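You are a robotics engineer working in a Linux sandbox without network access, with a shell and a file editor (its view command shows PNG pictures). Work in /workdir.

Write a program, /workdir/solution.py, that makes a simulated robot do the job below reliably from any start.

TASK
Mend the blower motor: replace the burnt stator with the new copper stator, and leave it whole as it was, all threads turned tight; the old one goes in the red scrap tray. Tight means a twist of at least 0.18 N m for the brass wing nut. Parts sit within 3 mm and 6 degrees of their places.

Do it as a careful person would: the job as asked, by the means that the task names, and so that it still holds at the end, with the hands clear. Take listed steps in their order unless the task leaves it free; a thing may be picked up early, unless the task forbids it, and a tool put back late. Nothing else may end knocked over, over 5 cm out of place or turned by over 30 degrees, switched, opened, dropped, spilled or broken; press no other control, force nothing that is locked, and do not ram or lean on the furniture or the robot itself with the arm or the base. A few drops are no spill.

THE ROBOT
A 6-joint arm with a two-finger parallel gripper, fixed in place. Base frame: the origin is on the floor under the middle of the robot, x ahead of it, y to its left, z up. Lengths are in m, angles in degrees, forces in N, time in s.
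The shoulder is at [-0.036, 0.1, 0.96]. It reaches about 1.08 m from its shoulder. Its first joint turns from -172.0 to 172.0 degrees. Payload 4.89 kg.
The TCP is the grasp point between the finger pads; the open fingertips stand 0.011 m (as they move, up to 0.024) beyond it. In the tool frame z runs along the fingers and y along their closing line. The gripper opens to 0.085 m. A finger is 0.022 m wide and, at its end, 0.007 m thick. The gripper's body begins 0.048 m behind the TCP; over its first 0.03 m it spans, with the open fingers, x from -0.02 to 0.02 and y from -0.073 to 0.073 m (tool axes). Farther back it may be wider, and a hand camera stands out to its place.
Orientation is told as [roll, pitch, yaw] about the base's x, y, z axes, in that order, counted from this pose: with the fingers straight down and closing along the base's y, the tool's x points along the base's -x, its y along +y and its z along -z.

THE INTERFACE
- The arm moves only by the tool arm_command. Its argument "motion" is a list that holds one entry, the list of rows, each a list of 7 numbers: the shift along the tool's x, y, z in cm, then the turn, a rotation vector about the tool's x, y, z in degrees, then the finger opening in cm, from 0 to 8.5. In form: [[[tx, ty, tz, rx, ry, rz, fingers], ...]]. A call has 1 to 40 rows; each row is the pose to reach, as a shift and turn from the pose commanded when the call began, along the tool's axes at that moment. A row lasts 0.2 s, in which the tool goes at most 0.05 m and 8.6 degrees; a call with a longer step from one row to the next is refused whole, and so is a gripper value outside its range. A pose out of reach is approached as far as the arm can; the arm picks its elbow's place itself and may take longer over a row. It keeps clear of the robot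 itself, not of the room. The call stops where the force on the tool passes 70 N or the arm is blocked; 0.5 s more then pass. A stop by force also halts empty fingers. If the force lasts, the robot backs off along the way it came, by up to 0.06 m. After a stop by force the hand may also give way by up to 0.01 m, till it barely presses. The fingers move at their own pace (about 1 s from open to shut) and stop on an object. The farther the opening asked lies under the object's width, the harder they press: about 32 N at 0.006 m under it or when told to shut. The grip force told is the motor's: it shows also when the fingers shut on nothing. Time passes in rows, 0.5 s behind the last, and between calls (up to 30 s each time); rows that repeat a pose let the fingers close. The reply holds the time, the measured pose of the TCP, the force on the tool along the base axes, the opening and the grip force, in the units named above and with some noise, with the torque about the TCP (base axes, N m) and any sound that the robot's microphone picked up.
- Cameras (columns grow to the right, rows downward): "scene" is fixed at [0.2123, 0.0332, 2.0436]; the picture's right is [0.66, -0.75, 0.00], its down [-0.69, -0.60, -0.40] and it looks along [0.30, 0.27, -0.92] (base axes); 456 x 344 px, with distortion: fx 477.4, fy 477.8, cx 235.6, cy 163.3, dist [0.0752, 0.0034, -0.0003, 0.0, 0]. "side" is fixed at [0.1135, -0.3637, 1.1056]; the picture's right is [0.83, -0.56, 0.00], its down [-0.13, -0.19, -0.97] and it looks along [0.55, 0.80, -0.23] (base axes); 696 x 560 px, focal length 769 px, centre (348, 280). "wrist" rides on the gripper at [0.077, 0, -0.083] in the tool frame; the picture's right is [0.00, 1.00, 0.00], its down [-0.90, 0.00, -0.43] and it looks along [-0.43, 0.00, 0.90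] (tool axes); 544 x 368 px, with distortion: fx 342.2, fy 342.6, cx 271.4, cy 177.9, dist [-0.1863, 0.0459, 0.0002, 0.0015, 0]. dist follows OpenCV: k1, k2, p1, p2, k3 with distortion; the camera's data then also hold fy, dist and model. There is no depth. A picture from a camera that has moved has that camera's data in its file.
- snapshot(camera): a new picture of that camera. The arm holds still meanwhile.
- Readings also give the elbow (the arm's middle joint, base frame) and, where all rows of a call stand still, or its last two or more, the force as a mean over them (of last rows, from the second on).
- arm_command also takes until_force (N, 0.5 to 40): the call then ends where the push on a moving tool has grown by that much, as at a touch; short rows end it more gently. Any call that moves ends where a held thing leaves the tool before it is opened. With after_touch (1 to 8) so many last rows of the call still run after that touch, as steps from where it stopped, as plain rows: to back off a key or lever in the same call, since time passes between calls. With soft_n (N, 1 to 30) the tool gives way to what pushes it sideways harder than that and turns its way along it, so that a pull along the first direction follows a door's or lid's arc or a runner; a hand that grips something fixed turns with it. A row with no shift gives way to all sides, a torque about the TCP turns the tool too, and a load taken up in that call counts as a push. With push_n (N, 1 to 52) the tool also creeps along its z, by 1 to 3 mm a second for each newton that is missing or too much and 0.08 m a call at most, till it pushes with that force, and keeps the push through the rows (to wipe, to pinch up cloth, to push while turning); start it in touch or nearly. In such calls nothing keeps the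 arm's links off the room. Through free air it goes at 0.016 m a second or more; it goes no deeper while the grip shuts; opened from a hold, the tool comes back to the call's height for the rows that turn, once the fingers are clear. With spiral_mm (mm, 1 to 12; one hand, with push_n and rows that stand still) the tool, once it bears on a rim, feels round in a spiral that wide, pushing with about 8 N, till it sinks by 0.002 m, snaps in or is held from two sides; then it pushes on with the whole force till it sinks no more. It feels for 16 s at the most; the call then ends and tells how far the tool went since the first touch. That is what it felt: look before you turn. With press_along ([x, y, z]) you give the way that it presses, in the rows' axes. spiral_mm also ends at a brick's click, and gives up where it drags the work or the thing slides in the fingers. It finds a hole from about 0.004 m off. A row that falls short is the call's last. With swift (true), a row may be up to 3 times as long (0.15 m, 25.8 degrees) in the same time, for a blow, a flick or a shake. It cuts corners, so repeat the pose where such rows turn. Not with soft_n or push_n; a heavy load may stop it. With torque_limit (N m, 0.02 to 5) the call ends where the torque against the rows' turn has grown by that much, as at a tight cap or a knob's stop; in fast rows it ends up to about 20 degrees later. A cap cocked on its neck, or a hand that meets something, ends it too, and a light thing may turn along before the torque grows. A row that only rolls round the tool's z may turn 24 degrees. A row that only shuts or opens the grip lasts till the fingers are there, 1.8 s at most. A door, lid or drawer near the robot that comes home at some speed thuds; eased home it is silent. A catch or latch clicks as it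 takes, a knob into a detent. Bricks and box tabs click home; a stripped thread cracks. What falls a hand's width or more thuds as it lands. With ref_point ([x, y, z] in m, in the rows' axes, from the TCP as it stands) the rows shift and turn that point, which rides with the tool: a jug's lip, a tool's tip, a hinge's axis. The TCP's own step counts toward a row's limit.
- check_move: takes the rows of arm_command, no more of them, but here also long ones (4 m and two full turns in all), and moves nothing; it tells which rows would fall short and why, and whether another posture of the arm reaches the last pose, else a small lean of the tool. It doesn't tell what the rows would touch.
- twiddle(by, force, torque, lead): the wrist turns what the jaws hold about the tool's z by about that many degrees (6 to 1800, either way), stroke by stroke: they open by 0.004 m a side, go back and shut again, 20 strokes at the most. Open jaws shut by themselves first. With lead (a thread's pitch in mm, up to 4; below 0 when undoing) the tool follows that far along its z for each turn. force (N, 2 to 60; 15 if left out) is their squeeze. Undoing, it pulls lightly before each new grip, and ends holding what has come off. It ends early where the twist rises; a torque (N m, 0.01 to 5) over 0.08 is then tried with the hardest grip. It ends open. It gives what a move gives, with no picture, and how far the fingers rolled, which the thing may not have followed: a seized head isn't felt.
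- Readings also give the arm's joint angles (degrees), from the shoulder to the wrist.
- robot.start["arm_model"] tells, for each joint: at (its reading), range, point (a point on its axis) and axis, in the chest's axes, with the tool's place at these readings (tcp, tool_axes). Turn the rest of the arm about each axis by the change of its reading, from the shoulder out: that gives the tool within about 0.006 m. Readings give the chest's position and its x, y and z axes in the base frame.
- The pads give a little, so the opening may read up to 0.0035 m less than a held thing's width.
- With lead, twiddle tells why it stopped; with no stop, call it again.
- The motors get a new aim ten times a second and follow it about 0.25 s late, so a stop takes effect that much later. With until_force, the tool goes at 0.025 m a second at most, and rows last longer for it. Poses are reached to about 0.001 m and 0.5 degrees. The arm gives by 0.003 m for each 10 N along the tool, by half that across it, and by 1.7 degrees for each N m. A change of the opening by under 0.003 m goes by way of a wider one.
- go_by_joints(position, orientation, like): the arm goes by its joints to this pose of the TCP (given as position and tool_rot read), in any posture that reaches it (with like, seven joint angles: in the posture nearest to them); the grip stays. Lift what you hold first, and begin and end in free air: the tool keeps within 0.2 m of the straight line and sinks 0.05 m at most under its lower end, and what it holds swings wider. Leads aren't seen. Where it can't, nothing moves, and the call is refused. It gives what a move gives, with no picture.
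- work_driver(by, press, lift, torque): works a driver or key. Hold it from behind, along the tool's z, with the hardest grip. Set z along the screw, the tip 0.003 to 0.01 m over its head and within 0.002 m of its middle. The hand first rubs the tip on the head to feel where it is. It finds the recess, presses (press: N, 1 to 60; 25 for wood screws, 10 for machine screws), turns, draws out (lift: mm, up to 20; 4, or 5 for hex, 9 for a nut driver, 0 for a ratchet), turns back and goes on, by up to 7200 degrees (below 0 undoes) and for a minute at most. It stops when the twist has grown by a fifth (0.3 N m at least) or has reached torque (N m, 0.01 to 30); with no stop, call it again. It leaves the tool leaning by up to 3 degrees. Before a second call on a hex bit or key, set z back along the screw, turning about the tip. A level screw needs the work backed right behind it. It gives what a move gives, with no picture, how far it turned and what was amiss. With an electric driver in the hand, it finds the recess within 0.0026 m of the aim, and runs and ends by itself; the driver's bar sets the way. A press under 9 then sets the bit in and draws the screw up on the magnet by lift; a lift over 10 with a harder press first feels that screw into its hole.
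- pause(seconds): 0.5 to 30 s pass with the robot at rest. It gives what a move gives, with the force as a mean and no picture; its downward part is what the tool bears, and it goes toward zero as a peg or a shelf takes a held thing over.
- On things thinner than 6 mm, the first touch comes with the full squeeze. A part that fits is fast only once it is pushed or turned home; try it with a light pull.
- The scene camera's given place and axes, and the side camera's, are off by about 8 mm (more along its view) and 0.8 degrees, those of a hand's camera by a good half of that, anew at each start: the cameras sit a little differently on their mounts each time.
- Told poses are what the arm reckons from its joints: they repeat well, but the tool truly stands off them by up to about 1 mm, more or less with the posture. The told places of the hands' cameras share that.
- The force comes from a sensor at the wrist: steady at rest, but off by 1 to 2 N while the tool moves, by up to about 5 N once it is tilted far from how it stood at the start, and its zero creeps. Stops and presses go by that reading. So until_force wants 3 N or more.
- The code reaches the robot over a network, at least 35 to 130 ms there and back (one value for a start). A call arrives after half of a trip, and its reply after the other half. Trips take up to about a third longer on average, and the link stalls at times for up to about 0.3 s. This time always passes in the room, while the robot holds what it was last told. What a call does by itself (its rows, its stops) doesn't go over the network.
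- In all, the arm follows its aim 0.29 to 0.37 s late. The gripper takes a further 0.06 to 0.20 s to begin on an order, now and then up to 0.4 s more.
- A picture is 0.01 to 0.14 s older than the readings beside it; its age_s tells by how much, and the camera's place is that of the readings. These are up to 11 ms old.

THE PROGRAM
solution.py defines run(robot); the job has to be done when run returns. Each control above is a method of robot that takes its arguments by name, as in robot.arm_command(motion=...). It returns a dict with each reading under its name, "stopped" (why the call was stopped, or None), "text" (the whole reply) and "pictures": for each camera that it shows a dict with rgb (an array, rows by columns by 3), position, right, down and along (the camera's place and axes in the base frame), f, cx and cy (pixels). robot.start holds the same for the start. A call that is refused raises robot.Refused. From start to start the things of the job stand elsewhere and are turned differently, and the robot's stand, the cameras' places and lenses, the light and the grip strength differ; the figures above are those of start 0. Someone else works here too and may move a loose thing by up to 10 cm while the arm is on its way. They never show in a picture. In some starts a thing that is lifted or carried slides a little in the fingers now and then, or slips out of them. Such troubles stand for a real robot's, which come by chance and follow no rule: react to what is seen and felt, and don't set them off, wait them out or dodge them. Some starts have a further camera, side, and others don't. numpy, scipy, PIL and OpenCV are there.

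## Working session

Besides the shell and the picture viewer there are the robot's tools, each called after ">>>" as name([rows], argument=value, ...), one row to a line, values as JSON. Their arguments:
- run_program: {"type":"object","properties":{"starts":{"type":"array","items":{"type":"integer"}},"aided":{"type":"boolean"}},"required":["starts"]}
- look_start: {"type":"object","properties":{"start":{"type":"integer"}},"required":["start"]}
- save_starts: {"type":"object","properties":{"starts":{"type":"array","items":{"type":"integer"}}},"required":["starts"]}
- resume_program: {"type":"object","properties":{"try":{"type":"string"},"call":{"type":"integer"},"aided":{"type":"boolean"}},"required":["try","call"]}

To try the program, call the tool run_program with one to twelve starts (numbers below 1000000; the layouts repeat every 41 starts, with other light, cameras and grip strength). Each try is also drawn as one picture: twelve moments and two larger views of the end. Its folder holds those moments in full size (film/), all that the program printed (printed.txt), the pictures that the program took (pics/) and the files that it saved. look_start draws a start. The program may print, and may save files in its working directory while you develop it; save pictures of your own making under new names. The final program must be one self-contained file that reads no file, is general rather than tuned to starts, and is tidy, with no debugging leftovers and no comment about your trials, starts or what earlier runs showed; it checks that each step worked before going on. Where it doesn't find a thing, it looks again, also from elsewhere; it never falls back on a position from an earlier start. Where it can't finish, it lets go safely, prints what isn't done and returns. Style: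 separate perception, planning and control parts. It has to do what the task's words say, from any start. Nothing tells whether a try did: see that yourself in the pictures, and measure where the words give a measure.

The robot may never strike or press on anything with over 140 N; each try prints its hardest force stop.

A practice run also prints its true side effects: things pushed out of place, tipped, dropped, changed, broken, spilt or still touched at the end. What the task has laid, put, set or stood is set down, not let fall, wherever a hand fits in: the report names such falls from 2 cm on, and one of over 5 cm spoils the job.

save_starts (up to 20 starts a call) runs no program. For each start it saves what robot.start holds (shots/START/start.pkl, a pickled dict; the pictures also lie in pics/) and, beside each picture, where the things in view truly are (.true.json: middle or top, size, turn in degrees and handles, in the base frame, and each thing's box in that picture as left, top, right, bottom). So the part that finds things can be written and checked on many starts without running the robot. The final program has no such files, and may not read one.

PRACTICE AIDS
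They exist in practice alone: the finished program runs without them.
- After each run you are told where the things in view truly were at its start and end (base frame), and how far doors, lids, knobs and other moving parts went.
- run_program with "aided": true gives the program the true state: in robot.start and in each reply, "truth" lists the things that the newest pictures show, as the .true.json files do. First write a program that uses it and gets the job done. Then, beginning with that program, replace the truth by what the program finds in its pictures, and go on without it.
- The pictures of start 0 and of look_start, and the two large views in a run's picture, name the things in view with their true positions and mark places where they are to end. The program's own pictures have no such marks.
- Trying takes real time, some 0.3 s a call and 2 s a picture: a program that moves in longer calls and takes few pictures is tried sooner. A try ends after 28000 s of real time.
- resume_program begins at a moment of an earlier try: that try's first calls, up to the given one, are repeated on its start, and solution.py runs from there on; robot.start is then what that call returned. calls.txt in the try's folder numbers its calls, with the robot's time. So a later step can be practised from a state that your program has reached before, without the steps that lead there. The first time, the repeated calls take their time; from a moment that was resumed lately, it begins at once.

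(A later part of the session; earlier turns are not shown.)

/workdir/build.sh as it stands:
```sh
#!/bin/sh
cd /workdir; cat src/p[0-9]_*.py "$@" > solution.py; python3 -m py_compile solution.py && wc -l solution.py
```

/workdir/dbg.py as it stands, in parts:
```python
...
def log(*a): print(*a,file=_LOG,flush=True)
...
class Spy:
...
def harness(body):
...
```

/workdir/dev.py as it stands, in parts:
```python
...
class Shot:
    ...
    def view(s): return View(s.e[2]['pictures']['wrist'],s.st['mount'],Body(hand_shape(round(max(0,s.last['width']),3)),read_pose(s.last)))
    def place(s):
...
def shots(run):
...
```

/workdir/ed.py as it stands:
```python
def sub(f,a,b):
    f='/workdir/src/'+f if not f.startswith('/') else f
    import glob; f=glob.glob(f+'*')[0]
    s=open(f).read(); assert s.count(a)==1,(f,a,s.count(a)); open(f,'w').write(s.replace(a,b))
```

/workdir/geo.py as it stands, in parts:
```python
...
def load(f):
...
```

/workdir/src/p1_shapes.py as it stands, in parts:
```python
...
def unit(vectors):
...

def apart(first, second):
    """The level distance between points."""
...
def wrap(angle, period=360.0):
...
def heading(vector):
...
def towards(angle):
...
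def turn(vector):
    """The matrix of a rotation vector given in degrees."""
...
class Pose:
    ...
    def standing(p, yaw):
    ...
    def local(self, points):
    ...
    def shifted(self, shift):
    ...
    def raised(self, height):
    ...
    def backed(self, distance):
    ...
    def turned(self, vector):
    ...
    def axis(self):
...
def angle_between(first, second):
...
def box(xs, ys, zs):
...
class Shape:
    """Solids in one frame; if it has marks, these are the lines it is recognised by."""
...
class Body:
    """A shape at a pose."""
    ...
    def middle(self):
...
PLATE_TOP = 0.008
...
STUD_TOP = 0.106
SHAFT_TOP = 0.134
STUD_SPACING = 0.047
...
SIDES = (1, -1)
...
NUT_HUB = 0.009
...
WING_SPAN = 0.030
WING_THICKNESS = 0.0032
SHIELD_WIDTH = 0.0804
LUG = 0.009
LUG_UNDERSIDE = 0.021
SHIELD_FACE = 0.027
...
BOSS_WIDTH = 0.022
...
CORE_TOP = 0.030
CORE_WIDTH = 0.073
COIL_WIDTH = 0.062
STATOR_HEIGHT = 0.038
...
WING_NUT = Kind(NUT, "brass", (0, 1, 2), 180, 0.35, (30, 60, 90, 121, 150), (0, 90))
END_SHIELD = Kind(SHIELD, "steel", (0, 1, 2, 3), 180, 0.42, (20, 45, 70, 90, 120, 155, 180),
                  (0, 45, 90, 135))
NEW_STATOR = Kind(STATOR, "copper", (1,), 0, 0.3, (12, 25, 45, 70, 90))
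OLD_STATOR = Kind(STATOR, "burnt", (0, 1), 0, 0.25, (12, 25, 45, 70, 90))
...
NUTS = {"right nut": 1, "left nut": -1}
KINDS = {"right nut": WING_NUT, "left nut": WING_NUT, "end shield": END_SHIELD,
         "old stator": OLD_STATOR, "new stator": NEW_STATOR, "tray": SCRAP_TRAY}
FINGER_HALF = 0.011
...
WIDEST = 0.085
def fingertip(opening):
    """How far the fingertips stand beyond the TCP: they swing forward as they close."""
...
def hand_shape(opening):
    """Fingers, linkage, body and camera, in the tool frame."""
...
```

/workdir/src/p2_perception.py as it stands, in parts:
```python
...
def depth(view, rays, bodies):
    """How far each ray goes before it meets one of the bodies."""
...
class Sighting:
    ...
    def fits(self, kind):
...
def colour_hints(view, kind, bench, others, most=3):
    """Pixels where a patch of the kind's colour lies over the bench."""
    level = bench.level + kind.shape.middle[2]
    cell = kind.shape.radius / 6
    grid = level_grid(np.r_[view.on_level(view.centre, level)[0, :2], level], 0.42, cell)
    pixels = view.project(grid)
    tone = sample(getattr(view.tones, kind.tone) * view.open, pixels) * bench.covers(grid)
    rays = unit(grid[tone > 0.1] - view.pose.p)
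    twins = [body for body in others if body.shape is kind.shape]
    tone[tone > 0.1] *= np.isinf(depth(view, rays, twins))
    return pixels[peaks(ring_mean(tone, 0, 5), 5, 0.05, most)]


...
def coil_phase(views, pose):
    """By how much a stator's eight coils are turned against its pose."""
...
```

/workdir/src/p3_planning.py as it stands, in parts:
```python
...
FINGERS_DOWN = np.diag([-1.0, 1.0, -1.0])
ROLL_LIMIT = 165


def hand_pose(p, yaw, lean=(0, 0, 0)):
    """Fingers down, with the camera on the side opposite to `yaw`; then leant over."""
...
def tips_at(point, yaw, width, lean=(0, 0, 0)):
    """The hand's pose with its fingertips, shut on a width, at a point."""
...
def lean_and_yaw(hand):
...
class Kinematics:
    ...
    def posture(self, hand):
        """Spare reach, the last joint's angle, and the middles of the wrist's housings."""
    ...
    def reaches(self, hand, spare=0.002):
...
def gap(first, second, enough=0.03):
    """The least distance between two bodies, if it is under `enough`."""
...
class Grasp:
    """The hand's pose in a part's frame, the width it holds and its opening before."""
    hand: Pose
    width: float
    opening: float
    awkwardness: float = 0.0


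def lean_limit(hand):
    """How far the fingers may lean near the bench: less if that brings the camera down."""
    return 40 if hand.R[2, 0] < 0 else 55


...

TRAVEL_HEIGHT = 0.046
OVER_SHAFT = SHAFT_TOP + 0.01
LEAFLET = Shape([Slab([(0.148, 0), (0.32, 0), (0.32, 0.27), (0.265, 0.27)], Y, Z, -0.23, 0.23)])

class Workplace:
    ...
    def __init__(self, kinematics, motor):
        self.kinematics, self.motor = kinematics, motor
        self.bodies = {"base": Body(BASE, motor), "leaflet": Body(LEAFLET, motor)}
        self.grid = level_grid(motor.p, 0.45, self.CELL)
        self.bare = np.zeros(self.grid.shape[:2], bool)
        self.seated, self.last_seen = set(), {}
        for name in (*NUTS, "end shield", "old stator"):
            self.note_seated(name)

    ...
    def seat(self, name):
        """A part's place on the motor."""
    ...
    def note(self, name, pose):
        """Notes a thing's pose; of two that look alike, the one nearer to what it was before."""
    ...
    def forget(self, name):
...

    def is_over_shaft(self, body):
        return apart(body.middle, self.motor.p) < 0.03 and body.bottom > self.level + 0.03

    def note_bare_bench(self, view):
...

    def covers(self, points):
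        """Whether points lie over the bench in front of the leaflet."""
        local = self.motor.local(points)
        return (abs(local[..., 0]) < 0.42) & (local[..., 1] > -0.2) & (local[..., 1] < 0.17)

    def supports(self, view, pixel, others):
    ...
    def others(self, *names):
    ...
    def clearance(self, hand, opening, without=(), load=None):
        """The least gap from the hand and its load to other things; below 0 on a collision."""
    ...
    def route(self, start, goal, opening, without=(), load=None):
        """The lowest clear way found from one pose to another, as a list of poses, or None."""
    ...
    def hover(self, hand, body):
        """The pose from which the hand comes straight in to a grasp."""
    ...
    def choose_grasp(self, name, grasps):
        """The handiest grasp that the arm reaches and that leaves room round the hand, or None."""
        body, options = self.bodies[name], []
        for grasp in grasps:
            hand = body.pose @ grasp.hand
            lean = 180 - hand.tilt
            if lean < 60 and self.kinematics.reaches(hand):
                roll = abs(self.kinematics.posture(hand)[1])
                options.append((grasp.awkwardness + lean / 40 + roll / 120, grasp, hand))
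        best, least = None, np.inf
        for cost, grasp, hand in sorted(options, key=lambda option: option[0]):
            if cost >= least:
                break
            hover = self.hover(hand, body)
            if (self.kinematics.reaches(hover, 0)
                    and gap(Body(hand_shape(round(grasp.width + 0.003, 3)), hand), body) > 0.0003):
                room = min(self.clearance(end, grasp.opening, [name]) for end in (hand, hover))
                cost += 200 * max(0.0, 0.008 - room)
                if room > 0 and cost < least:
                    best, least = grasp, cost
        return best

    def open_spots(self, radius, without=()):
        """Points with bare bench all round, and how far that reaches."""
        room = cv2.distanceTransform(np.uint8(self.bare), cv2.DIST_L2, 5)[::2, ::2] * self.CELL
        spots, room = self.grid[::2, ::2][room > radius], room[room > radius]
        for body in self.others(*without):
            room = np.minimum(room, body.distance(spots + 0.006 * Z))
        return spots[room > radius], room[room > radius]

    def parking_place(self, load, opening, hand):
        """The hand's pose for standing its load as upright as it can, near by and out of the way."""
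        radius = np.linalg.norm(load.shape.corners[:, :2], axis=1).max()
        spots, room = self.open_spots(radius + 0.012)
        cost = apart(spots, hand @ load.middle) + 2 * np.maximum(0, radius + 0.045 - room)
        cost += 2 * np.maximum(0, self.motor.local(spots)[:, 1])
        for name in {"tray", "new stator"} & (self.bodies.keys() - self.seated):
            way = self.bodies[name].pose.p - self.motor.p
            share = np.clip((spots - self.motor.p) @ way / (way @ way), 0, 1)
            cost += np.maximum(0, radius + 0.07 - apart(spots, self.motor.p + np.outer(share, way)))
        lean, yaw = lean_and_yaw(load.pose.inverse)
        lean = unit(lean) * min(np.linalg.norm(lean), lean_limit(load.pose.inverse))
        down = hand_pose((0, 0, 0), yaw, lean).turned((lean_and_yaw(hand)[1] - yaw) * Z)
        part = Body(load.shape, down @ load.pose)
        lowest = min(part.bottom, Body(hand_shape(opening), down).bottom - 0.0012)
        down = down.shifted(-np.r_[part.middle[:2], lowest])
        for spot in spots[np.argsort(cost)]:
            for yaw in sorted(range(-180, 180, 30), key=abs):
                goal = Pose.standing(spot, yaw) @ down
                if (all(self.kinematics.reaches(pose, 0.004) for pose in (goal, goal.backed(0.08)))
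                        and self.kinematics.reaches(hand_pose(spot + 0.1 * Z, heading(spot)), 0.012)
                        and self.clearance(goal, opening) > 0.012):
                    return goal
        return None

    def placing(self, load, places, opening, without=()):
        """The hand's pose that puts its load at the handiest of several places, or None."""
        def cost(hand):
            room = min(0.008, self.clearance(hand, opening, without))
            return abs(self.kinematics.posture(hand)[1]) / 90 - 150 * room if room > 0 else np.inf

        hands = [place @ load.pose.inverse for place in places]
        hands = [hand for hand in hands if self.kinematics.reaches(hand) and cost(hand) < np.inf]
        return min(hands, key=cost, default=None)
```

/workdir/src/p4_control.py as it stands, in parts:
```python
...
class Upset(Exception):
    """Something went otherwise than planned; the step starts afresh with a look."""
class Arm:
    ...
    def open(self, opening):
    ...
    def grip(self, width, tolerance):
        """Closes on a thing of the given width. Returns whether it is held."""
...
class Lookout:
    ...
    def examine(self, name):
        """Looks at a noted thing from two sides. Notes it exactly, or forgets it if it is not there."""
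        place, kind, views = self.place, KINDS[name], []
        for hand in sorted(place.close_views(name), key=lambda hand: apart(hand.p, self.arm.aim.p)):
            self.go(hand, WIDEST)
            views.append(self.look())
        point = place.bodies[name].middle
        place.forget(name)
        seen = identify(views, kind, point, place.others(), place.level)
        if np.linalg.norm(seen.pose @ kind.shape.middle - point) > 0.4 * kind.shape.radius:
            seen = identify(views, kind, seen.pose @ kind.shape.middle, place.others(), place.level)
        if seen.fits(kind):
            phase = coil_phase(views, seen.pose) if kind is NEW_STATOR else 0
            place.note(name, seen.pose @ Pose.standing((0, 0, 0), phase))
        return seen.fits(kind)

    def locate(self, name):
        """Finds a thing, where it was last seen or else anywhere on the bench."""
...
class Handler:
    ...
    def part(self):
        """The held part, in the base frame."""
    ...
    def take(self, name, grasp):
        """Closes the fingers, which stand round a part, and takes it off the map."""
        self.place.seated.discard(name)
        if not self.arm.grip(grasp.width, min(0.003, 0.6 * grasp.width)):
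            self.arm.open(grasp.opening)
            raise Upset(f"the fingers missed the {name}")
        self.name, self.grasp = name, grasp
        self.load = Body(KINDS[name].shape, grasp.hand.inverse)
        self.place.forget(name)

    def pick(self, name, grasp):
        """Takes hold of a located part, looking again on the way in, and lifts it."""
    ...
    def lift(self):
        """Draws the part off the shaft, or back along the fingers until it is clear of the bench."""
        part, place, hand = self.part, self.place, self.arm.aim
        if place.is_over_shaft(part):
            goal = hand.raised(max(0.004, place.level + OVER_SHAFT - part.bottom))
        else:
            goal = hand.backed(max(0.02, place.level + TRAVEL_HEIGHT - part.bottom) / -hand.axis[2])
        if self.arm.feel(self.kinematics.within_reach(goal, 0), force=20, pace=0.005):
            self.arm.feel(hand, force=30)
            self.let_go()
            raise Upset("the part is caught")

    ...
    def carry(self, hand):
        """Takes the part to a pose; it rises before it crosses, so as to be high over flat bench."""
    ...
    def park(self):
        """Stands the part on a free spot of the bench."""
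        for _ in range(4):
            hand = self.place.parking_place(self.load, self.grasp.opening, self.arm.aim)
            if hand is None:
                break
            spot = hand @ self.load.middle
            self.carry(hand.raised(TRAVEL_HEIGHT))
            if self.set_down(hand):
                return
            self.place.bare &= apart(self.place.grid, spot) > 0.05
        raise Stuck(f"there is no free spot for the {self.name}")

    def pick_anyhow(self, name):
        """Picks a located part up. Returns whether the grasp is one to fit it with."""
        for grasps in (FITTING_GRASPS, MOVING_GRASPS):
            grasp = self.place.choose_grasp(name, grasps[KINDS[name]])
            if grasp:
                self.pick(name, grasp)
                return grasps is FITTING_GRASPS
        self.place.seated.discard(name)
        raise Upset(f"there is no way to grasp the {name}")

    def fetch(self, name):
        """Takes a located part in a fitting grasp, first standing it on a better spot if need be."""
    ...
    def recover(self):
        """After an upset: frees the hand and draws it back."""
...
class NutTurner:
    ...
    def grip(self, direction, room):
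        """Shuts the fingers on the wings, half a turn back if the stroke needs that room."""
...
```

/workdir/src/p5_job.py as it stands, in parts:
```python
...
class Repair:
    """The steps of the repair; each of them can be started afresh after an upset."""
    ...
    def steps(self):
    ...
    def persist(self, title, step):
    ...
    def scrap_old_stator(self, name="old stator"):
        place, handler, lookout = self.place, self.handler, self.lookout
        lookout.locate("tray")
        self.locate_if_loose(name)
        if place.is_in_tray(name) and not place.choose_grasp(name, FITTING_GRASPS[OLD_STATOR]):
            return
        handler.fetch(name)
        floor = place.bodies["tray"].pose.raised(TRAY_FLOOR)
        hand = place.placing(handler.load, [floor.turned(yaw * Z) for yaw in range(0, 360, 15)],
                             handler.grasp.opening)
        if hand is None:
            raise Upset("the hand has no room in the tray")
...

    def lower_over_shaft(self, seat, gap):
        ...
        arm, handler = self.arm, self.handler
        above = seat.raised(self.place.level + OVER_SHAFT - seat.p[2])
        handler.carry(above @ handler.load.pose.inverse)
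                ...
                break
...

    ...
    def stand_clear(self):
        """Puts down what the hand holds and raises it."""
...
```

```bash
cd /workdir; python3 - <<'E'
from ed import sub
sub('p1','box((-0.057, 0.057), (-0.008, 0.008), (LUG_UNDERSIDE','box((-0.057, 0.057), (-LUG, LUG), (LUG_UNDERSIDE')
E
sed -i 's/    if only and not any.*/    if only and (not any(t.get("tilt",0)%180>3 or (t.get("tilt",0)>3 and "stator" not in name) for t in b.t(name)) or min(np.linalg.norm(W.bodies[name].middle-t["centre"]) for t in b.t(name))>0.08): continue/' t32.py
(python3 t32.py '027_*' shield 1 > v/o1.txt &  python3 t32.py '02[567]_*' stator,nut 1 > v/o2.txt; wait); cat v/o1.txt v/o2.txt
```

```text
027s0:135 end shield hint 3 err [ 0.5 -0.2  0.7] tilt 45/45 dyaw 0 ov 0.89 ed 0.79 True 1.9s
027s0:149 end shield hint 3 err [ 0.7 -0.2  0.1] tilt 45/45 dyaw 0 ov 0.89 ed 0.80 True 1.9s
027s27:176 end shield hint 5 err [-0.1 -0.1  0.6] tilt 178/180 dyaw -0 ov 0.84 ed 0.67 True 1.8s
027s27:295 end shield hint 63 err [-0.4  0.5  1.4] tilt 179/180 dyaw 0 ov 0.83 ed 0.71 True 5.0s
027s27:305 end shield hint 3 err [-0.3  0.4  1. ] tilt 179/180 dyaw 8 ov 0.81 ed 0.64 True 1.9s
027s27:319 end shield hint 3 err [-0.1 -0.4  1.5] tilt 178/180 dyaw -1 ov 0.84 ed 0.68 True 1.9s
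027s27:329 end shield hint 3 err [-0.1 -0.2  0.9] tilt 178/180 dyaw -1 ov 0.84 ed 0.66 True 1.8s
027s27:339 end shield hint 3 err [-0.2 -0.6  1.3] tilt 179/180 dyaw -1 ov 0.84 ed 0.68 True 1.8s
027s27:353 end shield hint 3 err [0.1 0.1 1.1] tilt 178/180 dyaw -0 ov 0.84 ed 0.67 True 1.8s
027s27:370 end shield hint 3 err [0.1 0.1 1.4] tilt 178/180 dyaw -0 ov 0.83 ed 0.68 True 1.8s
027s27:383 end shield hint 4 err [-0.   0.2  1.4] tilt 179/180 dyaw -9 ov 0.80 ed 0.66 True 1.8s
027s28:182 end shield hint 66 err [-0.1  0.2  0.2] tilt 46/45 dyaw 0 ov 0.89 ed 0.83 True 4.6s
027s8:280 end shield hint 3 err [ 0.1 -0.4  1.1] tilt 179/180 dyaw 1 ov 0.81 ed 0.69 True 1.8s
027s8:290 end shield hint 5 err [ 0.  -0.4  1.4] tilt 179/180 dyaw 2 ov 0.81 ed 0.68 True 1.8s
025s29:201 right nut hint 1 err [ 0.3  0.1 -0.1] tilt 89/90 dyaw 3 ov 0.80 ed 0.56 True 0.9s
025s9:132 old stator hint 20 err [-0.5  0.4 -0.6] tilt 24/23 dyaw -28 ov 0.90 ed 0.63 True 1.4s
027s1:65 right nut hint 1 err [ 0.3 -0.2  0.4] tilt 89/90 dyaw -0 ov 0.82 ed 0.58 True 0.8s
027s1:71 right nut hint 0 err [ 0.3 -0.2  0.5] tilt 89/90 dyaw -0 ov 0.81 ed 0.59 True 0.9s
027s1:77 right nut hint 1 err [ 0.4 -0.2  0.3] tilt 89/90 dyaw -0 ov 0.82 ed 0.63 True 0.8s
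027s1:83 right nut hint 1 err [ 0.3 -0.2 -0. ] tilt 89/90 dyaw -0 ov 0.81 ed 0.59 True 0.9s
027s1:89 right nut hint 0 err [ 0.3 -0.2  0.2] tilt 89/90 dyaw -0 ov 0.81 ed 0.60 True 0.8s
027s1:95 right nut hint 0 err [ 0.3 -0.2  0.2] tilt 89/90 dyaw -0 ov 0.81 ed 0.58 True 0.8s
027s1:101 right nut hint 0 err [ 0.4 -0.1  0.1] tilt 90/90 dyaw 0 ov 0.81 ed 0.58 True 0.8s
027s2:391 left nut hint 1 err [-9.7 -2.2  9.8] tilt 85/90 dyaw -0 ov 0.44 ed 0.46 True 3.1s
027s25:163 old stator hint 16 err [-0.1  0.6 -0.6] tilt 33/34 dyaw 87 ov 0.93 ed 0.59 True 1.3s
027s25:183 old stator hint 5 err [ 0.1 -0.1  0. ] tilt 30/30 dyaw 89 ov 0.93 ed 0.57 True 0.5s
027s25:203 old stator hint 6 err [-0.   0.4 -0.5] tilt 30/31 dyaw 75 ov 0.93 ed 0.59 True 0.5s
027s25:223 old stator hint 5 err [ 0.2 -0.1 -0.6] tilt 38/38 dyaw 63 ov 0.92 ed 0.58 True 1.4s
027s25:241 old stator hint 4 err [ 0.3  0.5 -0.6] tilt 34/34 dyaw 57 ov 0.93 ed 0.57 True 0.9s
027s25:262 old stator hint 6 err [0.3 0.1 0. ] tilt 33/33 dyaw 56 ov 0.92 ed 0.58 True 0.9s
027s25:282 old stator hint 1 err [ 0.3 -0.1 -0.9] tilt 34/34 dyaw 29 ov 0.93 ed 0.59 True 1.1s
027s27:273 new stator hint 5 err [ 0.2  0.  -0.1] tilt 17/162 dyaw 69 ov 0.72 ed 0.64 True 0.5s
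027s3:64 right nut hint 10 err [0.  0.  0.1] tilt 92/90 dyaw 2 ov 0.76 ed 0.63 True 2.2s
027s3:70 right nut hint 1 err [ 0.1 -0.4  0.7] tilt 89/90 dyaw 2 ov 0.79 ed 0.58 True 0.8s
027s3:76 right nut hint 1 err [ 0.  -0.5  0.6] tilt 89/90 dyaw 2 ov 0.80 ed 0.59 True 0.8s
027s3:82 right nut hint 1 err [-0.1 -0.4  0.2] tilt 90/90 dyaw 2 ov 0.79 ed 0.59 True 0.8s
027s3:88 right nut hint 0 err [-0.2 -0.5 -0. ] tilt 90/90 dyaw 2 ov 0.79 ed 0.58 True 0.8s
027s3:94 right nut hint 1 err [-0.1 -0.6  0.1] tilt 89/90 dyaw 2 ov 0.78 ed 0.59 True 0.8s
027s3:100 right nut hint 1 err [ 0.1 -0.4  0.4] tilt 89/90 dyaw 2 ov 0.78 ed 0.60 True 0.8s
027s4:147 old stator hint 7 err [ 0.8  0.1 -0.4] tilt 25/154 dyaw -32 ov 0.72 ed 0.36 True 1.5s
027s4:161 old stator hint 13 err [ 0.2 -0.5 -0.5] tilt 27/154 dyaw 62 ov 0.72 ed 0.66 True 0.8s
027s4:181 old stator hint 16 err [-0.  -0.3  0.3] tilt 25/155 dyaw -68 ov 0.72 ed 0.61 True 1.3s
027s4:195 old stator hint 12 err [ 0.2 -0.2 -0.5] tilt 25/155 dyaw 88 ov 0.72 ed 0.66 True 0.8s
027s5:68 right nut hint 1 err [-0.2 -0.7  0.5] tilt 87/90 dyaw -2 ov 0.82 ed 0.61 True 0.8s
027s5:82 right nut hint 2 err [-0.2 -0.3 -0.6] tilt 89/90 dyaw 1 ov 0.83 ed 0.67 True 1.4s
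027s5:88 right nut hint 4 err [-0.  -0.4 -0.8] tilt 88/90 dyaw -1 ov 0.82 ed 0.65 True 1.1s
027s5:94 right nut hint 3 err [ 0.3 -0.5 -2. ] tilt 89/90 dyaw -1 ov 0.79 ed 0.55 True 1.2s
027s5:100 right nut hint 4 err [ 0.3 -0.8 -1.2] tilt 87/90 dyaw -0 ov 0.80 ed 0.56 True 1.1s
027s5:106 right nut hint 3 err [ 0.2 -0.6 -2.1] tilt 89/90 dyaw -1 ov 0.80 ed 0.59 True 1.1s
027s5:112 right nut hint 4 err [-0.1 -0.3 -0.5] tilt 88/90 dyaw 0 ov 0.83 ed 0.66 True 1.4s
027s7:107 left nut hint 1 err [ 0.3  0.2 -0.7] tilt 121/121 dyaw 0 ov 0.87 ed 0.57 True 0.9s
027s7:113 left nut hint 1 err [ 0.1  0.  -0.4] tilt 120/121 dyaw -0 ov 0.88 ed 0.57 True 0.8s
027s7:119 left nut hint 0 err [ 0.   0.2 -0.7] tilt 120/121 dyaw -0 ov 0.88 ed 0.58 True 0.8s
027s7:125 left nut hint 1 err [ 0.1  0.3 -0.6] tilt 120/121 dyaw 1 ov 0.87 ed 0.56 True 0.8s
027s7:131 left nut hint 1 err [ 0.2  0.2 -0.3] tilt 120/121 dyaw 0 ov 0.87 ed 0.56 True 0.8s
027s7:137 left nut hint 0 err [ 0.2  0.1 -0.5] tilt 121/121 dyaw 0 ov 0.87 ed 0.61 True 0.8s
027s7:143 left nut hint 1 err [ 0.2  0.4 -0.6] tilt 121/121 dyaw -0 ov 0.87 ed 0.58 True 0.8s
027s8:146 old stator hint 4 err [-0.9 -0.2  0.7] tilt 89/90 dyaw -0 ov 0.65 ed 0.51 True 1.2s
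027s8:204 new stator hint 37 err [-0.4  0.2 -0.2] tilt 34/35 dyaw 48 ov 0.73 ed 0.66 True 1.7s
027s8:220 new stator hint 34 err [-0.5  0.1  0.3] tilt 34/35 dyaw 48 ov 0.73 ed 0.66 True 1.3s
027s8:238 new stator hint 4 err [-0.1  0.4 -0. ] tilt 32/32 dyaw 35 ov 0.71 ed 0.71 True 0.4s
13 mean [ 0.0713 -0.0873  0.0376  0.1873  0.6406  0.7615] sd [0.0759 0.0824 0.2465 0.2555 0.0384 0.0182] min [-0.128  -0.2798 -0.4209 -0.233   0.5081  0.7292]
```

```bash
cd /workdir; cat > e3.py <<'E'
from ed import sub
import re
s=open('src/p3_planning.py').read()
a=s.index('def lean_limit(hand):'); b=s.index('TRAVEL_HEIGHT = 0.046')
s=s[:a]+'''def tilt_when_set_down(hand):
    """The tilt at which a grasp can set its part down: upright, nearly so, or else on its side.

    Near the bench the fingers can lean only so far, and less if that brings the camera down.
    """
    lacking = max(0.0, 180 - hand.tilt - (40 if hand.R[2, 0] < 0 else 55))
    return lacking if lacking < 31 else max(lacking, 90)


def grasps_from_above(height, width, opening, step):
    return [Grasp(tips_at(height * Z, yaw, width), width, opening) for yaw in range(0, 360, step)]


def grasps_round(height, width, opening, yaws, leans, depths, offsets=(0,)):
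    """Grasps from all round level lines through a part's axis.

    The fingertips pass the line by one of the depths and stand aside by one of the offsets.
    A grasp is awkward if the line lies near the pads' edges or if it cannot right the part.
    """
    grasps = []
    for yaw, lean, passed, offset in itertools.product(yaws, leans, depths, offsets):
        hand = (hand_pose(height * Z, yaw, lean * towards(yaw + 90))
                @ Pose((offset, 0, passed - fingertip(width))))
        edginess = max(0.0, 0.006 - min(passed, FINGER_HALF - abs(offset)))
        grasps.append(Grasp(hand, width, opening, 2 + tilt_when_set_down(hand) / 22 + 400 * edginess))
    return grasps


ALL_ROUND = range(0, 360, 15)
WING_GRASPS = grasps_from_above(NUT_HUB + 0.001, WING_THICKNESS, 0.02, 180)
BOSS_GRASPS = grasps_from_above(SHIELD_FACE + 0.002, BOSS_WIDTH, 0.045, 15)
CORE_GRASPS = grasps_from_above(CORE_TOP - 0.0065, CORE_WIDTH, WIDEST, 15)
COIL_GRASPS = grasps_from_above(CORE_TOP + 0.002, COIL_WIDTH, 0.078, 15)
STATOR_GRASPS = (
    grasps_round(STATOR_HEIGHT / 2, CORE_WIDTH, WIDEST, ALL_ROUND, range(-135, 136, 15), (0.008, 0.002))
    + [replace(grasp, awkwardness=3) for grasp in COIL_GRASPS])

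# A part can be put in its place with a fitting grasp; a moving grasp only gets it to a better spot.
FITTING_GRASPS = {WING_NUT: WING_GRASPS, END_SHIELD: BOSS_GRASPS, NEW_STATOR: CORE_GRASPS,
                  OLD_STATOR: CORE_GRASPS + COIL_GRASPS}
MOVING_GRASPS = {
    WING_NUT: grasps_round(0.0095, WING_SPAN - 0.0015, 0.037, (90, 270), range(-150, 151, 5),
                           (0.0045, 0.003, 0.0015), (0, -0.005, 0.005, -0.008, 0.008))
    + grasps_round(0.0135, WING_THICKNESS, 0.016, (0, 180), range(-45, 46, 15), (0.002, 0, -0.002)),
    END_SHIELD: grasps_round(0.035, BOSS_WIDTH, 0.04, ALL_ROUND, range(-60, 61, 10), (0.004, 0.001),
                             (0, -0.006, 0.006))
    + grasps_round(SHIELD_FACE / 2, SHIELD_WIDTH, WIDEST, (45, 60, 120, 135, 225, 240, 300, 315),
                   range(-175, 176, 7), (0.008,)),
    NEW_STATOR: STATOR_GRASPS, OLD_STATOR: STATOR_GRASPS}

'''+s[b:]
open('src/p3_planning.py','w').write(s)
sub('p3','''        lean, yaw = lean_and_yaw(load.pose.inverse)
        lean = unit(lean) * min(np.linalg.norm(lean), lean_limit(load.pose.inverse))
''','''        lean, yaw = lean_and_yaw(load.pose.inverse)
        lean = lean - unit(lean) * tilt_when_set_down(load.pose.inverse)
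''')
sub('p3','''                goal = Pose.standing(spot, yaw) @ down
                if (all(self.kinematics.reaches(pose, 0.004) for pose in (goal, goal.backed(0.08)))
                        and self.kinematics.reaches(hand_pose(spot + 0.1 * Z, heading(spot)), 0.012)
                        and self.clearance(goal, opening) > 0.012):
                    return goal
''','''                goal = Pose.standing(spot, yaw) @ down
                regrasp = hand_pose(spot + 0.035 * Z, heading(spot),
                                    40 * np.cross(Z, (goal @ load.pose).axis))
                if all(self.kinematics.reaches(pose, spare) and self.kinematics.reaches(pose.backed(0.07), spare)
                       and self.clearance(pose, opening) > 0.012
                       for pose, spare in ((goal, 0.004), (regrasp.raised(0.03 * (lean @ lean > 1)), 0.012))):
                    return goal
''')
E
python3 e3.py; cat > t35.py <<'E'
exec(open('dev.py').read())
from collections import Counter
def lying(kind,tilt,spin,yaw,xy,W):
    R=turn(yaw*Z)@turn(tilt*X)@turn(spin*Z); b=Body(kind.shape,Pose((0,0,0),R))
    p=W.motor@np.r_[xy,0]; P=b.pose.shifted(p-np.r_[b.middle[:2],b.bottom])
    for up in (0.0002,PLATE_TOP+0.0002):
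        B=Body(kind.shape,P.raised(up))
        loc=W.motor.local(B.middle)
        if up>0.001 and (abs(loc[0])>0.075 or abs(loc[1])>0.055): return None
        if min(gap(B,o) for o in W.others())>0: return B.pose
rng=np.random.default_rng(1)
Ws=[]
for st in (8,26,12,22,3,10):
    r=(glob.glob('runs/026_start%d'%st)+glob.glob('runs/025_start%d'%st))[0]
    S=shots(r); s=[s for s in S if 'take_nut_off' in s.tag][0]; W=s.place()
    for q in S[:9]:
        if 'survey' in q.tag: W.note_bare_bench(q.view())
    Ws.append(W)
if __name__=='__main__':
  C=Counter(); fails=[]; t0=time.time()
  for k in range(int(sys.argv[1])):
    W=Ws[k%len(Ws)]; name='right nut'; W.forget(name)
    tilt=rng.choice([90,121]); xy=rng.uniform((-0.11,-0.1),(0.11,0.09)); yaw=rng.uniform(0,360)
    P=lying(WING_NUT,tilt,0,yaw,xy,W)
    if P is None: continue
    W.note(name,P); g=W.choose_grasp(name,MOVING_GRASPS[WING_NUT]); on=W.bodies[name].bottom>W.level+0.004
    res='none' if g is None else 'right' if tilt_when_set_down(g.hand)<40 else 'move'
    C[(bool(on),int(tilt),res)]+=1
    if g is None: fails.append((k%len(Ws),bool(on),int(tilt),(xy*1000).round().tolist(),round(wrap(yaw-W.motor.yaw)),round(1000*min(gap(W.bodies[name],o) for o in W.others(name)) ,1),round(1000*W.kinematics.posture(hand_pose(P.p+0.03*Z,0))[0])))
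  print(sorted(C.items()),time.time()-t0)
  for f in fails[:30]: print(f)
E
python3 t35.py 300
```

```text
Traceback (most recent call last):
  File "/workdir/t35.py", line 14, in <module>
    r=(glob.glob('runs/026_start%d'%st)+glob.glob('runs/025_start%d'%st))[0]
      ~~~~~~~~~~~~~~~~~~~~~~~~~~~~~~~~~~~~~~~~~~~~~~~~~~~~~~~~~~~~~~~~~~~^^^
IndexError: list index out of range
```

```bash
cd /workdir; ls -d runs/02[567]_* | tr '\n' ' '; sed -i "s/glob.glob('runs\/026_start%d'%st)+glob.glob('runs\/025_start%d'%st)/glob.glob('runs\/02[567]_start%d'%st)/" t35.py; python3 t35.py 300
```

```text
runs/025_start11 runs/025_start14 runs/025_start16 runs/025_start20 runs/025_start21 runs/025_start26 runs/025_start29 runs/025_start3 runs/025_start4 runs/025_start6 runs/025_start7 runs/025_start9 runs/026_start10 runs/026_start12 runs/026_start13 runs/026_start17 runs/026_start18 runs/026_start19 runs/026_start20 runs/026_start22 runs/026_start23 runs/026_start24 runs/026_start26 runs/026_start6 runs/027_start0 runs/027_start1 runs/027_start2 runs/027_start25 runs/027_start27 runs/027_start28 runs/027_start3 runs/027_start4 runs/027_start5 runs/027_start7 runs/027_start8 runs/027_start9 [((False, 90, 'move'), 5), ((False, 90, 'none'), 19), ((False, 90, 'right'), 21), ((False, 121, 'move'), 22), ((False, 121, 'none'), 21), ((False, 121, 'right'), 10), ((True, 90, 'move'), 6), ((True, 90, 'none'), 12), ((True, 90, 'right'), 7), ((True, 121, 'move'), 8), ((True, 121, 'none'), 18), ((True, 121, 'right'), 2)] 156.85258436203003
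(0, False, 90, [-3.0, 86.0], 76, np.float64(10.7), -31)
(4, False, 121, [-101.0, 0.0], -105, np.float64(8.4), 43)
(5, False, 121, [-96.0, 22.0], 37, np.float64(1.9), -14)
(1, True, 121, [31.0, 53.0], 77, np.float64(0.2), 8)
(5, True, 121, [-56.0, 46.0], 166, np.float64(0.2), 8)
(0, False, 121, [-96.0, 57.0], 149, np.float64(1.4), -67)
(3, True, 121, [-47.0, 42.0], -111, np.float64(0.2), 44)
(0, True, 90, [67.0, 20.0], -139, np.float64(0.2), 82)
(5, True, 121, [-47.0, 49.0], -180, np.float64(0.2), 13)
(0, False, 121, [102.0, 3.0], 9, np.float64(4.1), 103)
(3, False, 90, [99.0, -71.0], -86, np.float64(3.7), 221)
(4, True, 121, [48.0, -48.0], 138, np.float64(0.2), 169)
(0, False, 121, [-11.0, 82.0], 73, np.float64(6.2), -32)
(1, True, 121, [65.0, 28.0], 34, np.float64(0.2), 48)
(3, False, 90, [-105.0, 57.0], 112, np.float64(13.7), -11)
(1, False, 121, [27.0, -78.0], 131, np.float64(2.8), 113)
(3, False, 90, [-103.0, 53.0], 13, np.float64(6.2), -12)
(3, False, 121, [17.0, 84.0], -105, np.float64(10.1), 45)
(5, True, 90, [-51.0, -46.0], 27, np.float64(0.2), 65)
(1, True, 121, [-71.0, 19.0], 161, np.float64(0.2), -22)
(5, True, 90, [-72.0, -8.0], -135, np.float64(0.2), 40)
(1, False, 121, [-99.0, 57.0], 22, np.float64(3.2), -79)
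(5, False, 121, [-16.0, -77.0], 78, np.float64(3.9), 114)
(5, True, 90, [69.0, -11.0], -172, np.float64(0.2), 138)
(1, True, 90, [-49.0, 35.0], 168, np.float64(0.2), -17)
(4, False, 121, [12.0, 76.0], 91, np.float64(1.5), 40)
(1, False, 90, [102.0, 45.0], -15, np.float64(5.3), 58)
(2, True, 121, [67.0, -48.0], -44, np.float64(0.2), 220)
(0, True, 90, [-46.0, 48.0], 97, np.float64(0.2), -32)
(3, False, 90, [61.0, 77.0], 44, np.float64(1.8), 61)
```

```bash
cd /workdir; ./build.sh dbg.py
cat > t36.py <<'E'
exec(open('t35.py').read().split("if __name__")[0])
def why(W,name,grasps):
    body=W.bodies[name]; C=Counter()
    for g in grasps:
        hand=body.pose@g.hand
        if 180-hand.tilt>=60: continue
        if not W.kinematics.reaches(hand): C['reach']+=1; continue
        hv=W.hover(hand,body)
        if not W.kinematics.reaches(hv,0): C['hover reach']+=1; continue
        H=Body(hand_shape(round(g.opening,3)),hand)
        if H.bottom<W.level+0.001: C['floor']+=1; continue
        if gap(Body(hand_shape(round(g.width+0.003,3)),hand),body)<=0.0003: C['self']+=1; continue
        bad=[n for n,o in W.bodies.items() if n!=name and gap(H,o)<=0]
        if bad:
            k=min(range(len(H.shape.solids)),key=lambda k:gap(Body(Shape([H.shape.solids[k]]),hand),W.bodies[bad[0]]))
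            C[bad[0]+':%d'%k]+=1; continue
        C['ok' if min(W.clearance(e,g.opening,[name]) for e in (hand,hv))>0 else 'housing/hover']+=1
    return dict(C)
for k,tilt,xy,yaw in ((4,121,(-101,0),-105),(0,121,(102,3),9),(3,90,(99,-71),-86),(1,121,(27,-78),131),(5,121,(-16,-77),78),(1,90,(102,45),-15),(4,121,(48,-48),138),(2,121,(67,-48),-44),(3,121,(17,84),-105)):
    W=Ws[k]; W.forget('right nut'); W.note('right nut',lying(WING_NUT,tilt,0,yaw+W.motor.yaw,np.array(xy)/1000,W)); print(tilt,xy,yaw,why(W,'right nut',MOVING_GRASPS[WING_NUT]))
E
python3 t36.py
```

```text
2086 solution.py
121 (-101, 0) -105 {'floor': 104, 'base:7': 43, 'base:9': 17, 'base:10': 15, 'base:3': 5, 'left nut:10': 6, 'reach': 300, 'base:8': 38, 'base:0': 4, 'left nut:8': 8}
121 (102, 3) 9 {'floor': 286, 'base:0': 38, 'base:2': 57, 'hover reach': 28, 'reach': 32, 'base:5': 57, 'base:3': 42}
90 (99, -71) -86 {'floor': 364, 'base:2': 9, 'end shield:2': 30, 'new stator:0': 34, 'base:0': 16, 'new stator:1': 74, 'tray:10': 9, 'new stator:3': 31, 'new stator:4': 60, 'base:3': 16, 'end shield:5': 30, 'base:5': 17}
121 (27, -78) 131 {'floor': 332, 'base:0': 6, 'base:2': 100, 'base:5': 96, 'base:3': 6}
121 (-16, -77) 78 {'floor': 296, 'base:5': 99, 'hover reach': 24, 'reach': 18, 'base:2': 101, 'base:0': 2}
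90 (102, 45) -15 {'floor': 214, 'base:2': 20, 'base:0': 101, 'hover reach': 18, 'reach': 234, 'base:3': 101, 'base:5': 32}
121 (48, -48) 138 {'floor': 64, 'base:5': 230, 'base:2': 246}
121 (67, -48) -44 {'floor': 64, 'base:2': 219, 'base:0': 11, 'base:5': 234, 'base:3': 12}
121 (17, 84) -105 {'reach': 288, 'hover reach': 12, 'floor': 104, 'base:5': 68, 'base:2': 68}
```

```bash
cd /workdir; cat > e4.py <<'E'
from ed import sub
sub('p3','''    opening: float
    awkwardness: float = 0.0
''','''    opening: float
    awkwardness: float = 0.0
    tolerance: float = 0.003
    keeps_tilt: bool = False
''')
sub('p3','''ALL_ROUND = range(0, 360, 15)
WING_GRASPS''','''def pinches(body):
    """Grasps across a small part from any side; it may swing round as the fingers close."""
    corners, grasps = body.pose @ body.shape.corners - body.middle, []
    for yaw in ALL_ROUND:
        across = towards(yaw + 90)
        low, high = (corners @ across).min(), (corners @ across).max()
        level, width = body.pose.inverse @ Pose(body.middle + (low + high) / 2 * across), high - low
        grasps += [Grasp(level @ grasp.hand, width, grasp.opening, grasp.awkwardness + 5 + 100 * width,
                         tolerance=width - NUT_HUB + 0.001, keeps_tilt=True)
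                   for grasp in grasps_round(0, width, width + 0.008, [yaw], range(-45, 46, 15),
                                             (0.0042, 0.003), (0, -0.008, 0.008))]
    return grasps


WING_GRASPS''')
sub('p3','''ROLL_LIMIT = 165
''','''ROLL_LIMIT = 165
ALL_ROUND = range(0, 360, 15)
''')
sub('p3','''    def parking_place(self, load, opening, hand):
''','''    def parking_place(self, load, grasp, hand):
''')
s=open('src/p3_planning.py').read()
a=s.index('        lean, yaw = lean_and_yaw(load.pose.inverse)\n'); b=s.index('    def placing(')
s=s[:a]+'''        down = resting_hand(load, grasp, hand)
        for spot in spots[np.argsort(cost)]:
            for yaw in sorted(range(-180, 180, 30), key=abs):
                goal = Pose.standing(spot, yaw) @ down
                top = (goal @ load.pose).axis
                regrasp = hand_pose(spot + (0.06 - 0.02 * top[2]) * Z, heading(spot), 40 * np.cross(Z, top))
                if self.is_handy(goal, grasp.opening, 0.004) and self.is_handy(regrasp, grasp.opening, 0.012):
                    return goal
        return None

    def is_handy(self, hand, opening, spare):
        """Whether the hand comes in to a pose with reach and room to spare."""
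        return (all(self.kinematics.reaches(pose, spare) for pose in (hand, hand.backed(0.07)))
                and self.clearance(hand, opening) > 0.012)

'''+s[b:]
open('src/p3_planning.py','w').write(s)
sub('p3','''WING_GRASPS = grasps_from_above''','''def resting_hand(load, grasp, hand):
    """The hand's pose with its load standing at the origin; it keeps the yaw that it has now."""
    lean, yaw = lean_and_yaw(grasp.hand)
    lean = lean - unit(lean) * tilt_when_set_down(grasp.hand)
    down = hand_pose((0, 0, 0), yaw, lean).turned((lean_and_yaw(hand)[1] - yaw) * Z)
    down = Pose(R=hand.R) if grasp.keeps_tilt else down
    part = Body(load.shape, down @ load.pose)
    lowest = min(part.bottom, Body(hand_shape(round(grasp.width, 3)), down).bottom - 0.0012)
    return down.shifted(-np.r_[part.middle[:2], lowest])


WING_GRASPS = grasps_from_above''')
sub('p4','self.place.parking_place(self.load, self.grasp.opening, self.arm.aim)','self.place.parking_place(self.load, self.grasp, self.arm.aim)')
sub('p4','self.arm.grip(grasp.width, min(0.003, 0.6 * grasp.width))','self.arm.grip(grasp.width, min(grasp.tolerance, 0.7 * grasp.width))')
sub('p4','''        for grasps in (FITTING_GRASPS, MOVING_GRASPS):
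            grasp = self.place.choose_grasp(name, grasps[KINDS[name]])
            if grasp:
                self.pick(name, grasp)
                return grasps is FITTING_GRASPS
        self.place.seated.discard(name)
        raise Upset(f"there is no way to grasp the {name}")
''','''        fitting = self.place.fitting_grasp(name)
        grasp = fitting or self.place.moving_grasp(name)
        if grasp is None:
            self.place.seated.discard(name)
            raise Upset(f"there is no way to grasp the {name}")
        self.pick(name, grasp)
        return grasp is fitting
''')
sub('p5','not place.choose_grasp(name, FITTING_GRASPS[OLD_STATOR])','not place.fitting_grasp(name)')
sub('p3','''    def open_spots(self''','''    def fitting_grasp(self, name):
        return self.choose_grasp(name, FITTING_GRASPS[KINDS[name]])

    def moving_grasp(self, name):
        more = pinches(self.bodies[name]) if name in NUTS else []
        return self.choose_grasp(name, MOVING_GRASPS[KINDS[name]] + more)

    def open_spots(self''')
# grasps that failed before
sub('p3','''                options.append((grasp.awkwardness + lean / 40 + roll / 120, grasp, hand))
''','''                failures = sum(angle_between(hand, old) < 12 for old in self.missed if apart(old.p, hand.p) < 0.02)
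                options.append((grasp.awkwardness + lean / 40 + roll / 120 + 3 * failures, grasp, hand))
''')
sub('p3','self.seated, self.last_seen = set(), {}','self.seated, self.last_seen, self.missed = set(), {}, []')
sub('p4','''            self.arm.open(grasp.opening)
            raise Upset(f"the fingers missed the {name}")''','''            self.arm.open(grasp.opening)
            self.place.missed.append(self.arm.aim)
            raise Upset(f"the fingers missed the {name}")''')
sub('p4','''            place.seated.discard(name)
            raise Upset(f"the fingers met''','''            place.seated.discard(name)
            place.missed.append(hand())
            raise Upset(f"the fingers met''')
E
python3 e4.py; sed -i "s/g=W.choose_grasp(name,MOVING_GRASPS\[WING_NUT\])/g=W.moving_grasp(name)/; s/res='none' if g is None else 'right'/res='none' if g is None else 'pinch' if g.keeps_tilt else 'right'/; s/round(1000\*min(gap(W.bodies\[name\],o) for o in W.others(name)) ,1)/int(1000*min(gap(W.bodies[name],o) for o in W.others(name)))/" t35.py; python3 t35.py 200
```

```text
[((False, 90, 'move'), 3), ((False, 90, 'none'), 1), ((False, 90, 'pinch'), 10), ((False, 90, 'right'), 13), ((False, 121, 'move'), 14), ((False, 121, 'none'), 5), ((False, 121, 'pinch'), 9), ((False, 121, 'right'), 8), ((True, 90, 'move'), 3), ((True, 90, 'none'), 3), ((True, 90, 'pinch'), 4), ((True, 90, 'right'), 5), ((True, 121, 'move'), 5), ((True, 121, 'none'), 4), ((True, 121, 'pinch'), 10), ((True, 121, 'right'), 1)] 199.92477893829346
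(5, False, 121, [-96.0, 22.0], 37, 1, -14)
(5, True, 121, [-56.0, 46.0], 166, 0, 8)
(0, False, 121, [-96.0, 57.0], 149, 1, -67)
(5, True, 121, [-47.0, 49.0], -180, 0, 13)
(0, False, 121, [102.0, 3.0], 9, 4, 103)
(0, False, 121, [-11.0, 82.0], 73, 6, -32)
(1, True, 121, [-71.0, 19.0], 161, 0, -22)
(1, False, 121, [-99.0, 57.0], 22, 3, -79)
(1, True, 90, [-49.0, 35.0], 168, 0, -17)
(0, True, 90, [-46.0, 48.0], 97, 0, -32)
(0, False, 90, [-50.0, 87.0], -130, 13, -48)
(1, True, 90, [18.0, 55.0], 168, 0, 11)
(5, True, 121, [-60.0, 47.0], -16, 0, -3)
```

```bash
cd /workdir; cat > e5.py <<'E'
from ed import sub
sub('p3','''    def is_over_shaft(self, body):
        return apart(body.middle, self.motor.p) < 0.03 and body.bottom > self.level + 0.03
''','''    def rise_off_posts(self, body):
        """How far a part must rise to clear the shaft or stud that it sits on; None if on neither."""
        tops = [top[2] for top in self.motor @ POSTS if apart(top, body.middle) < 0.03]
        if tops and body.bottom > self.level + 0.02:
            return max(0.004, max(tops) + OVER_POSTS - body.bottom)
        return None

    def admits(self, body):
        """Whether a thing can be at a pose: over the bench, and not where its twin is."""
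        return (self.covers(body.middle, 0.04) and body.bottom > self.level - 0.006 and
                all(np.linalg.norm(body.middle - other.middle) > 0.016
                    for other in self.others() if other.shape is body.shape))
''')
sub('p3','OVER_SHAFT = SHAFT_TOP + 0.01\n','OVER_POSTS = 0.01\nPOSTS = np.array([(0, 0, SHAFT_TOP)] + [(side * STUD_SPACING, 0, STUD_TOP) for side in SIDES])\n')
sub('p5','self.place.level + OVER_SHAFT - seat.p[2]','self.place.level + SHAFT_TOP + OVER_POSTS - seat.p[2]')
sub('p4','''        """Draws the part off the shaft, or back along the fingers until it is clear of the bench."""
        part, place, hand = self.part, self.place, self.arm.aim
        if place.is_over_shaft(part):
            goal = hand.raised(max(0.004, place.level + OVER_SHAFT - part.bottom))
''','''        """Draws the part off a post, or back along the fingers until it is clear of the bench."""
        part, place, hand = self.part, self.place, self.arm.aim
        rise = place.rise_off_posts(part)
        if rise:
            goal = hand.raised(rise)
''')
sub('p3','''    def covers(self, points):
        """Whether points lie over the bench in front of the leaflet."""
        local = self.motor.local(points)
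        return (abs(local[..., 0]) < 0.42) & (local[..., 1] > -0.2) & (local[..., 1] < 0.17)
''','''    def covers(self, points, margin=0.0):
        """Whether points lie over the bench in front of the leaflet."""
        local = self.motor.local(points)
        return (abs(local[..., 0]) < 0.44 + margin) & (abs(local[..., 1] + 0.03) < 0.175 + margin)
''')
sub('p2','''    rays = unit(grid[tone > 0.1] - view.pose.p)
    twins = [body for body in others if body.shape is kind.shape]
    tone[tone > 0.1] *= np.isinf(depth(view, rays, twins))
''','''    rays = unit(grid - view.pose.p)
    for twin in (body for body in others if body.shape is kind.shape):
        tone *= np.linalg.norm(np.cross(rays, twin.middle - view.pose.p), axis=-1) > kind.shape.radius
''')
sub('p4','''        if seen.fits(kind):
            phase = coil_phase(views, seen.pose) if kind is NEW_STATOR else 0
            place.note(name, seen.pose @ Pose.standing((0, 0, 0), phase))
        return seen.fits(kind)
''','''        if seen.fits(kind) and place.admits(Body(kind.shape, seen.pose)):
            phase = coil_phase(views, seen.pose) if kind is NEW_STATOR else 0
            place.note(name, seen.pose @ Pose.standing((0, 0, 0), phase))
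        return name in place.bodies
''')
E
python3 e5.py
cat > exH.py <<'E'


import random as _rnd
def toss(repair,name,R):
    """drops the held part awkwardly"""
    arm,H,W,L=repair.arm,repair.handler,repair.place,repair.lookout
    for _ in range(400):
        if 'nut' in name:
            xy=(R.uniform(-0.13,0.13),R.uniform(-0.13,0.02)); z=R.uniform(0.025,0.07); lean=R.uniform(45,58)
            yaw=R.uniform(0,360); leanv=lean*towards(yaw)*R.choice((1,-1))
        else:
            over=R.random()<0.45
            xy=(R.uniform(-0.06,0.06),R.uniform(-0.05,0.02)) if over else (R.uniform(-0.14,0.14),R.uniform(-0.1,-0.04))
            z=R.uniform(0.142,0.16) if over else R.uniform(0.05,0.15); yaw=R.uniform(0,360)
            leanv=(0 if over else R.uniform(20,55))*towards(R.uniform(0,360))
        hand=hand_pose((0,0,0),yaw,leanv); part=Body(H.load.shape,hand@H.load.pose)
        hand=hand.shifted(W.motor@np.r_[xy,z]-np.r_[part.middle[:2],part.bottom])
        if W.kinematics.reaches(hand,0.01) and W.clearance(hand,H.grasp.opening,(),H.load)>0.007 and W.route(arm.aim,hand,H.grasp.opening,(),H.load): break
    H.carry(hand); log('DROP',Spy.n,name,'carry at',W.motor.local(H.part.pose.p).round(3))
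    arm.open(min(WIDEST,arm.width+0.012))
def exercise(repair,name,cycles,R):
    H=repair.handler
    def get(): repair.lookout.locate(name); H.fetch(name)
    try:
        repair.persist('get',get)
        for k in range(cycles):
            try: toss(repair,name,R)
            except Upset: pass
            t=Spy.last['time_s']; H.recover(); repair.persist('get',get); log('CYCLE ok',name,'%.0f s'%(Spy.last['time_s']-t))
        try: H.park()
        except Upset: H.recover()
    except Stuck as e:
        log('CYCLE failed',name,e); print('failed',name,e)
        with suppress(Upset,Stuck): H.recover()
def body(spy):
    import builtins; globals()['print']=lambda *a,**k: builtins.print(*a,**k) if not str(a[0]).endswith('again') else None
    R=_rnd.Random(int(abs(spy.start['pictures']['wrist']['rgb'][::7,::7].astype(int).sum()))+SEED)
    repair=Repair(spy); S=repair.steps()
    for k,step in enumerate(S[:PLAN[-1][0]+1]):
        repair.persist(*step)
        for at,name,n in PLAN:
            if at==k: exercise(repair,name,n,R)
    repair.stand_clear()
run=harness(body)
E
echo "SEED=0; PLAN=[(1,'right nut',6)]" > cfg.py; ./build.sh dbg.py exH.py cfg.py
```

```text
2178 solution.py
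```

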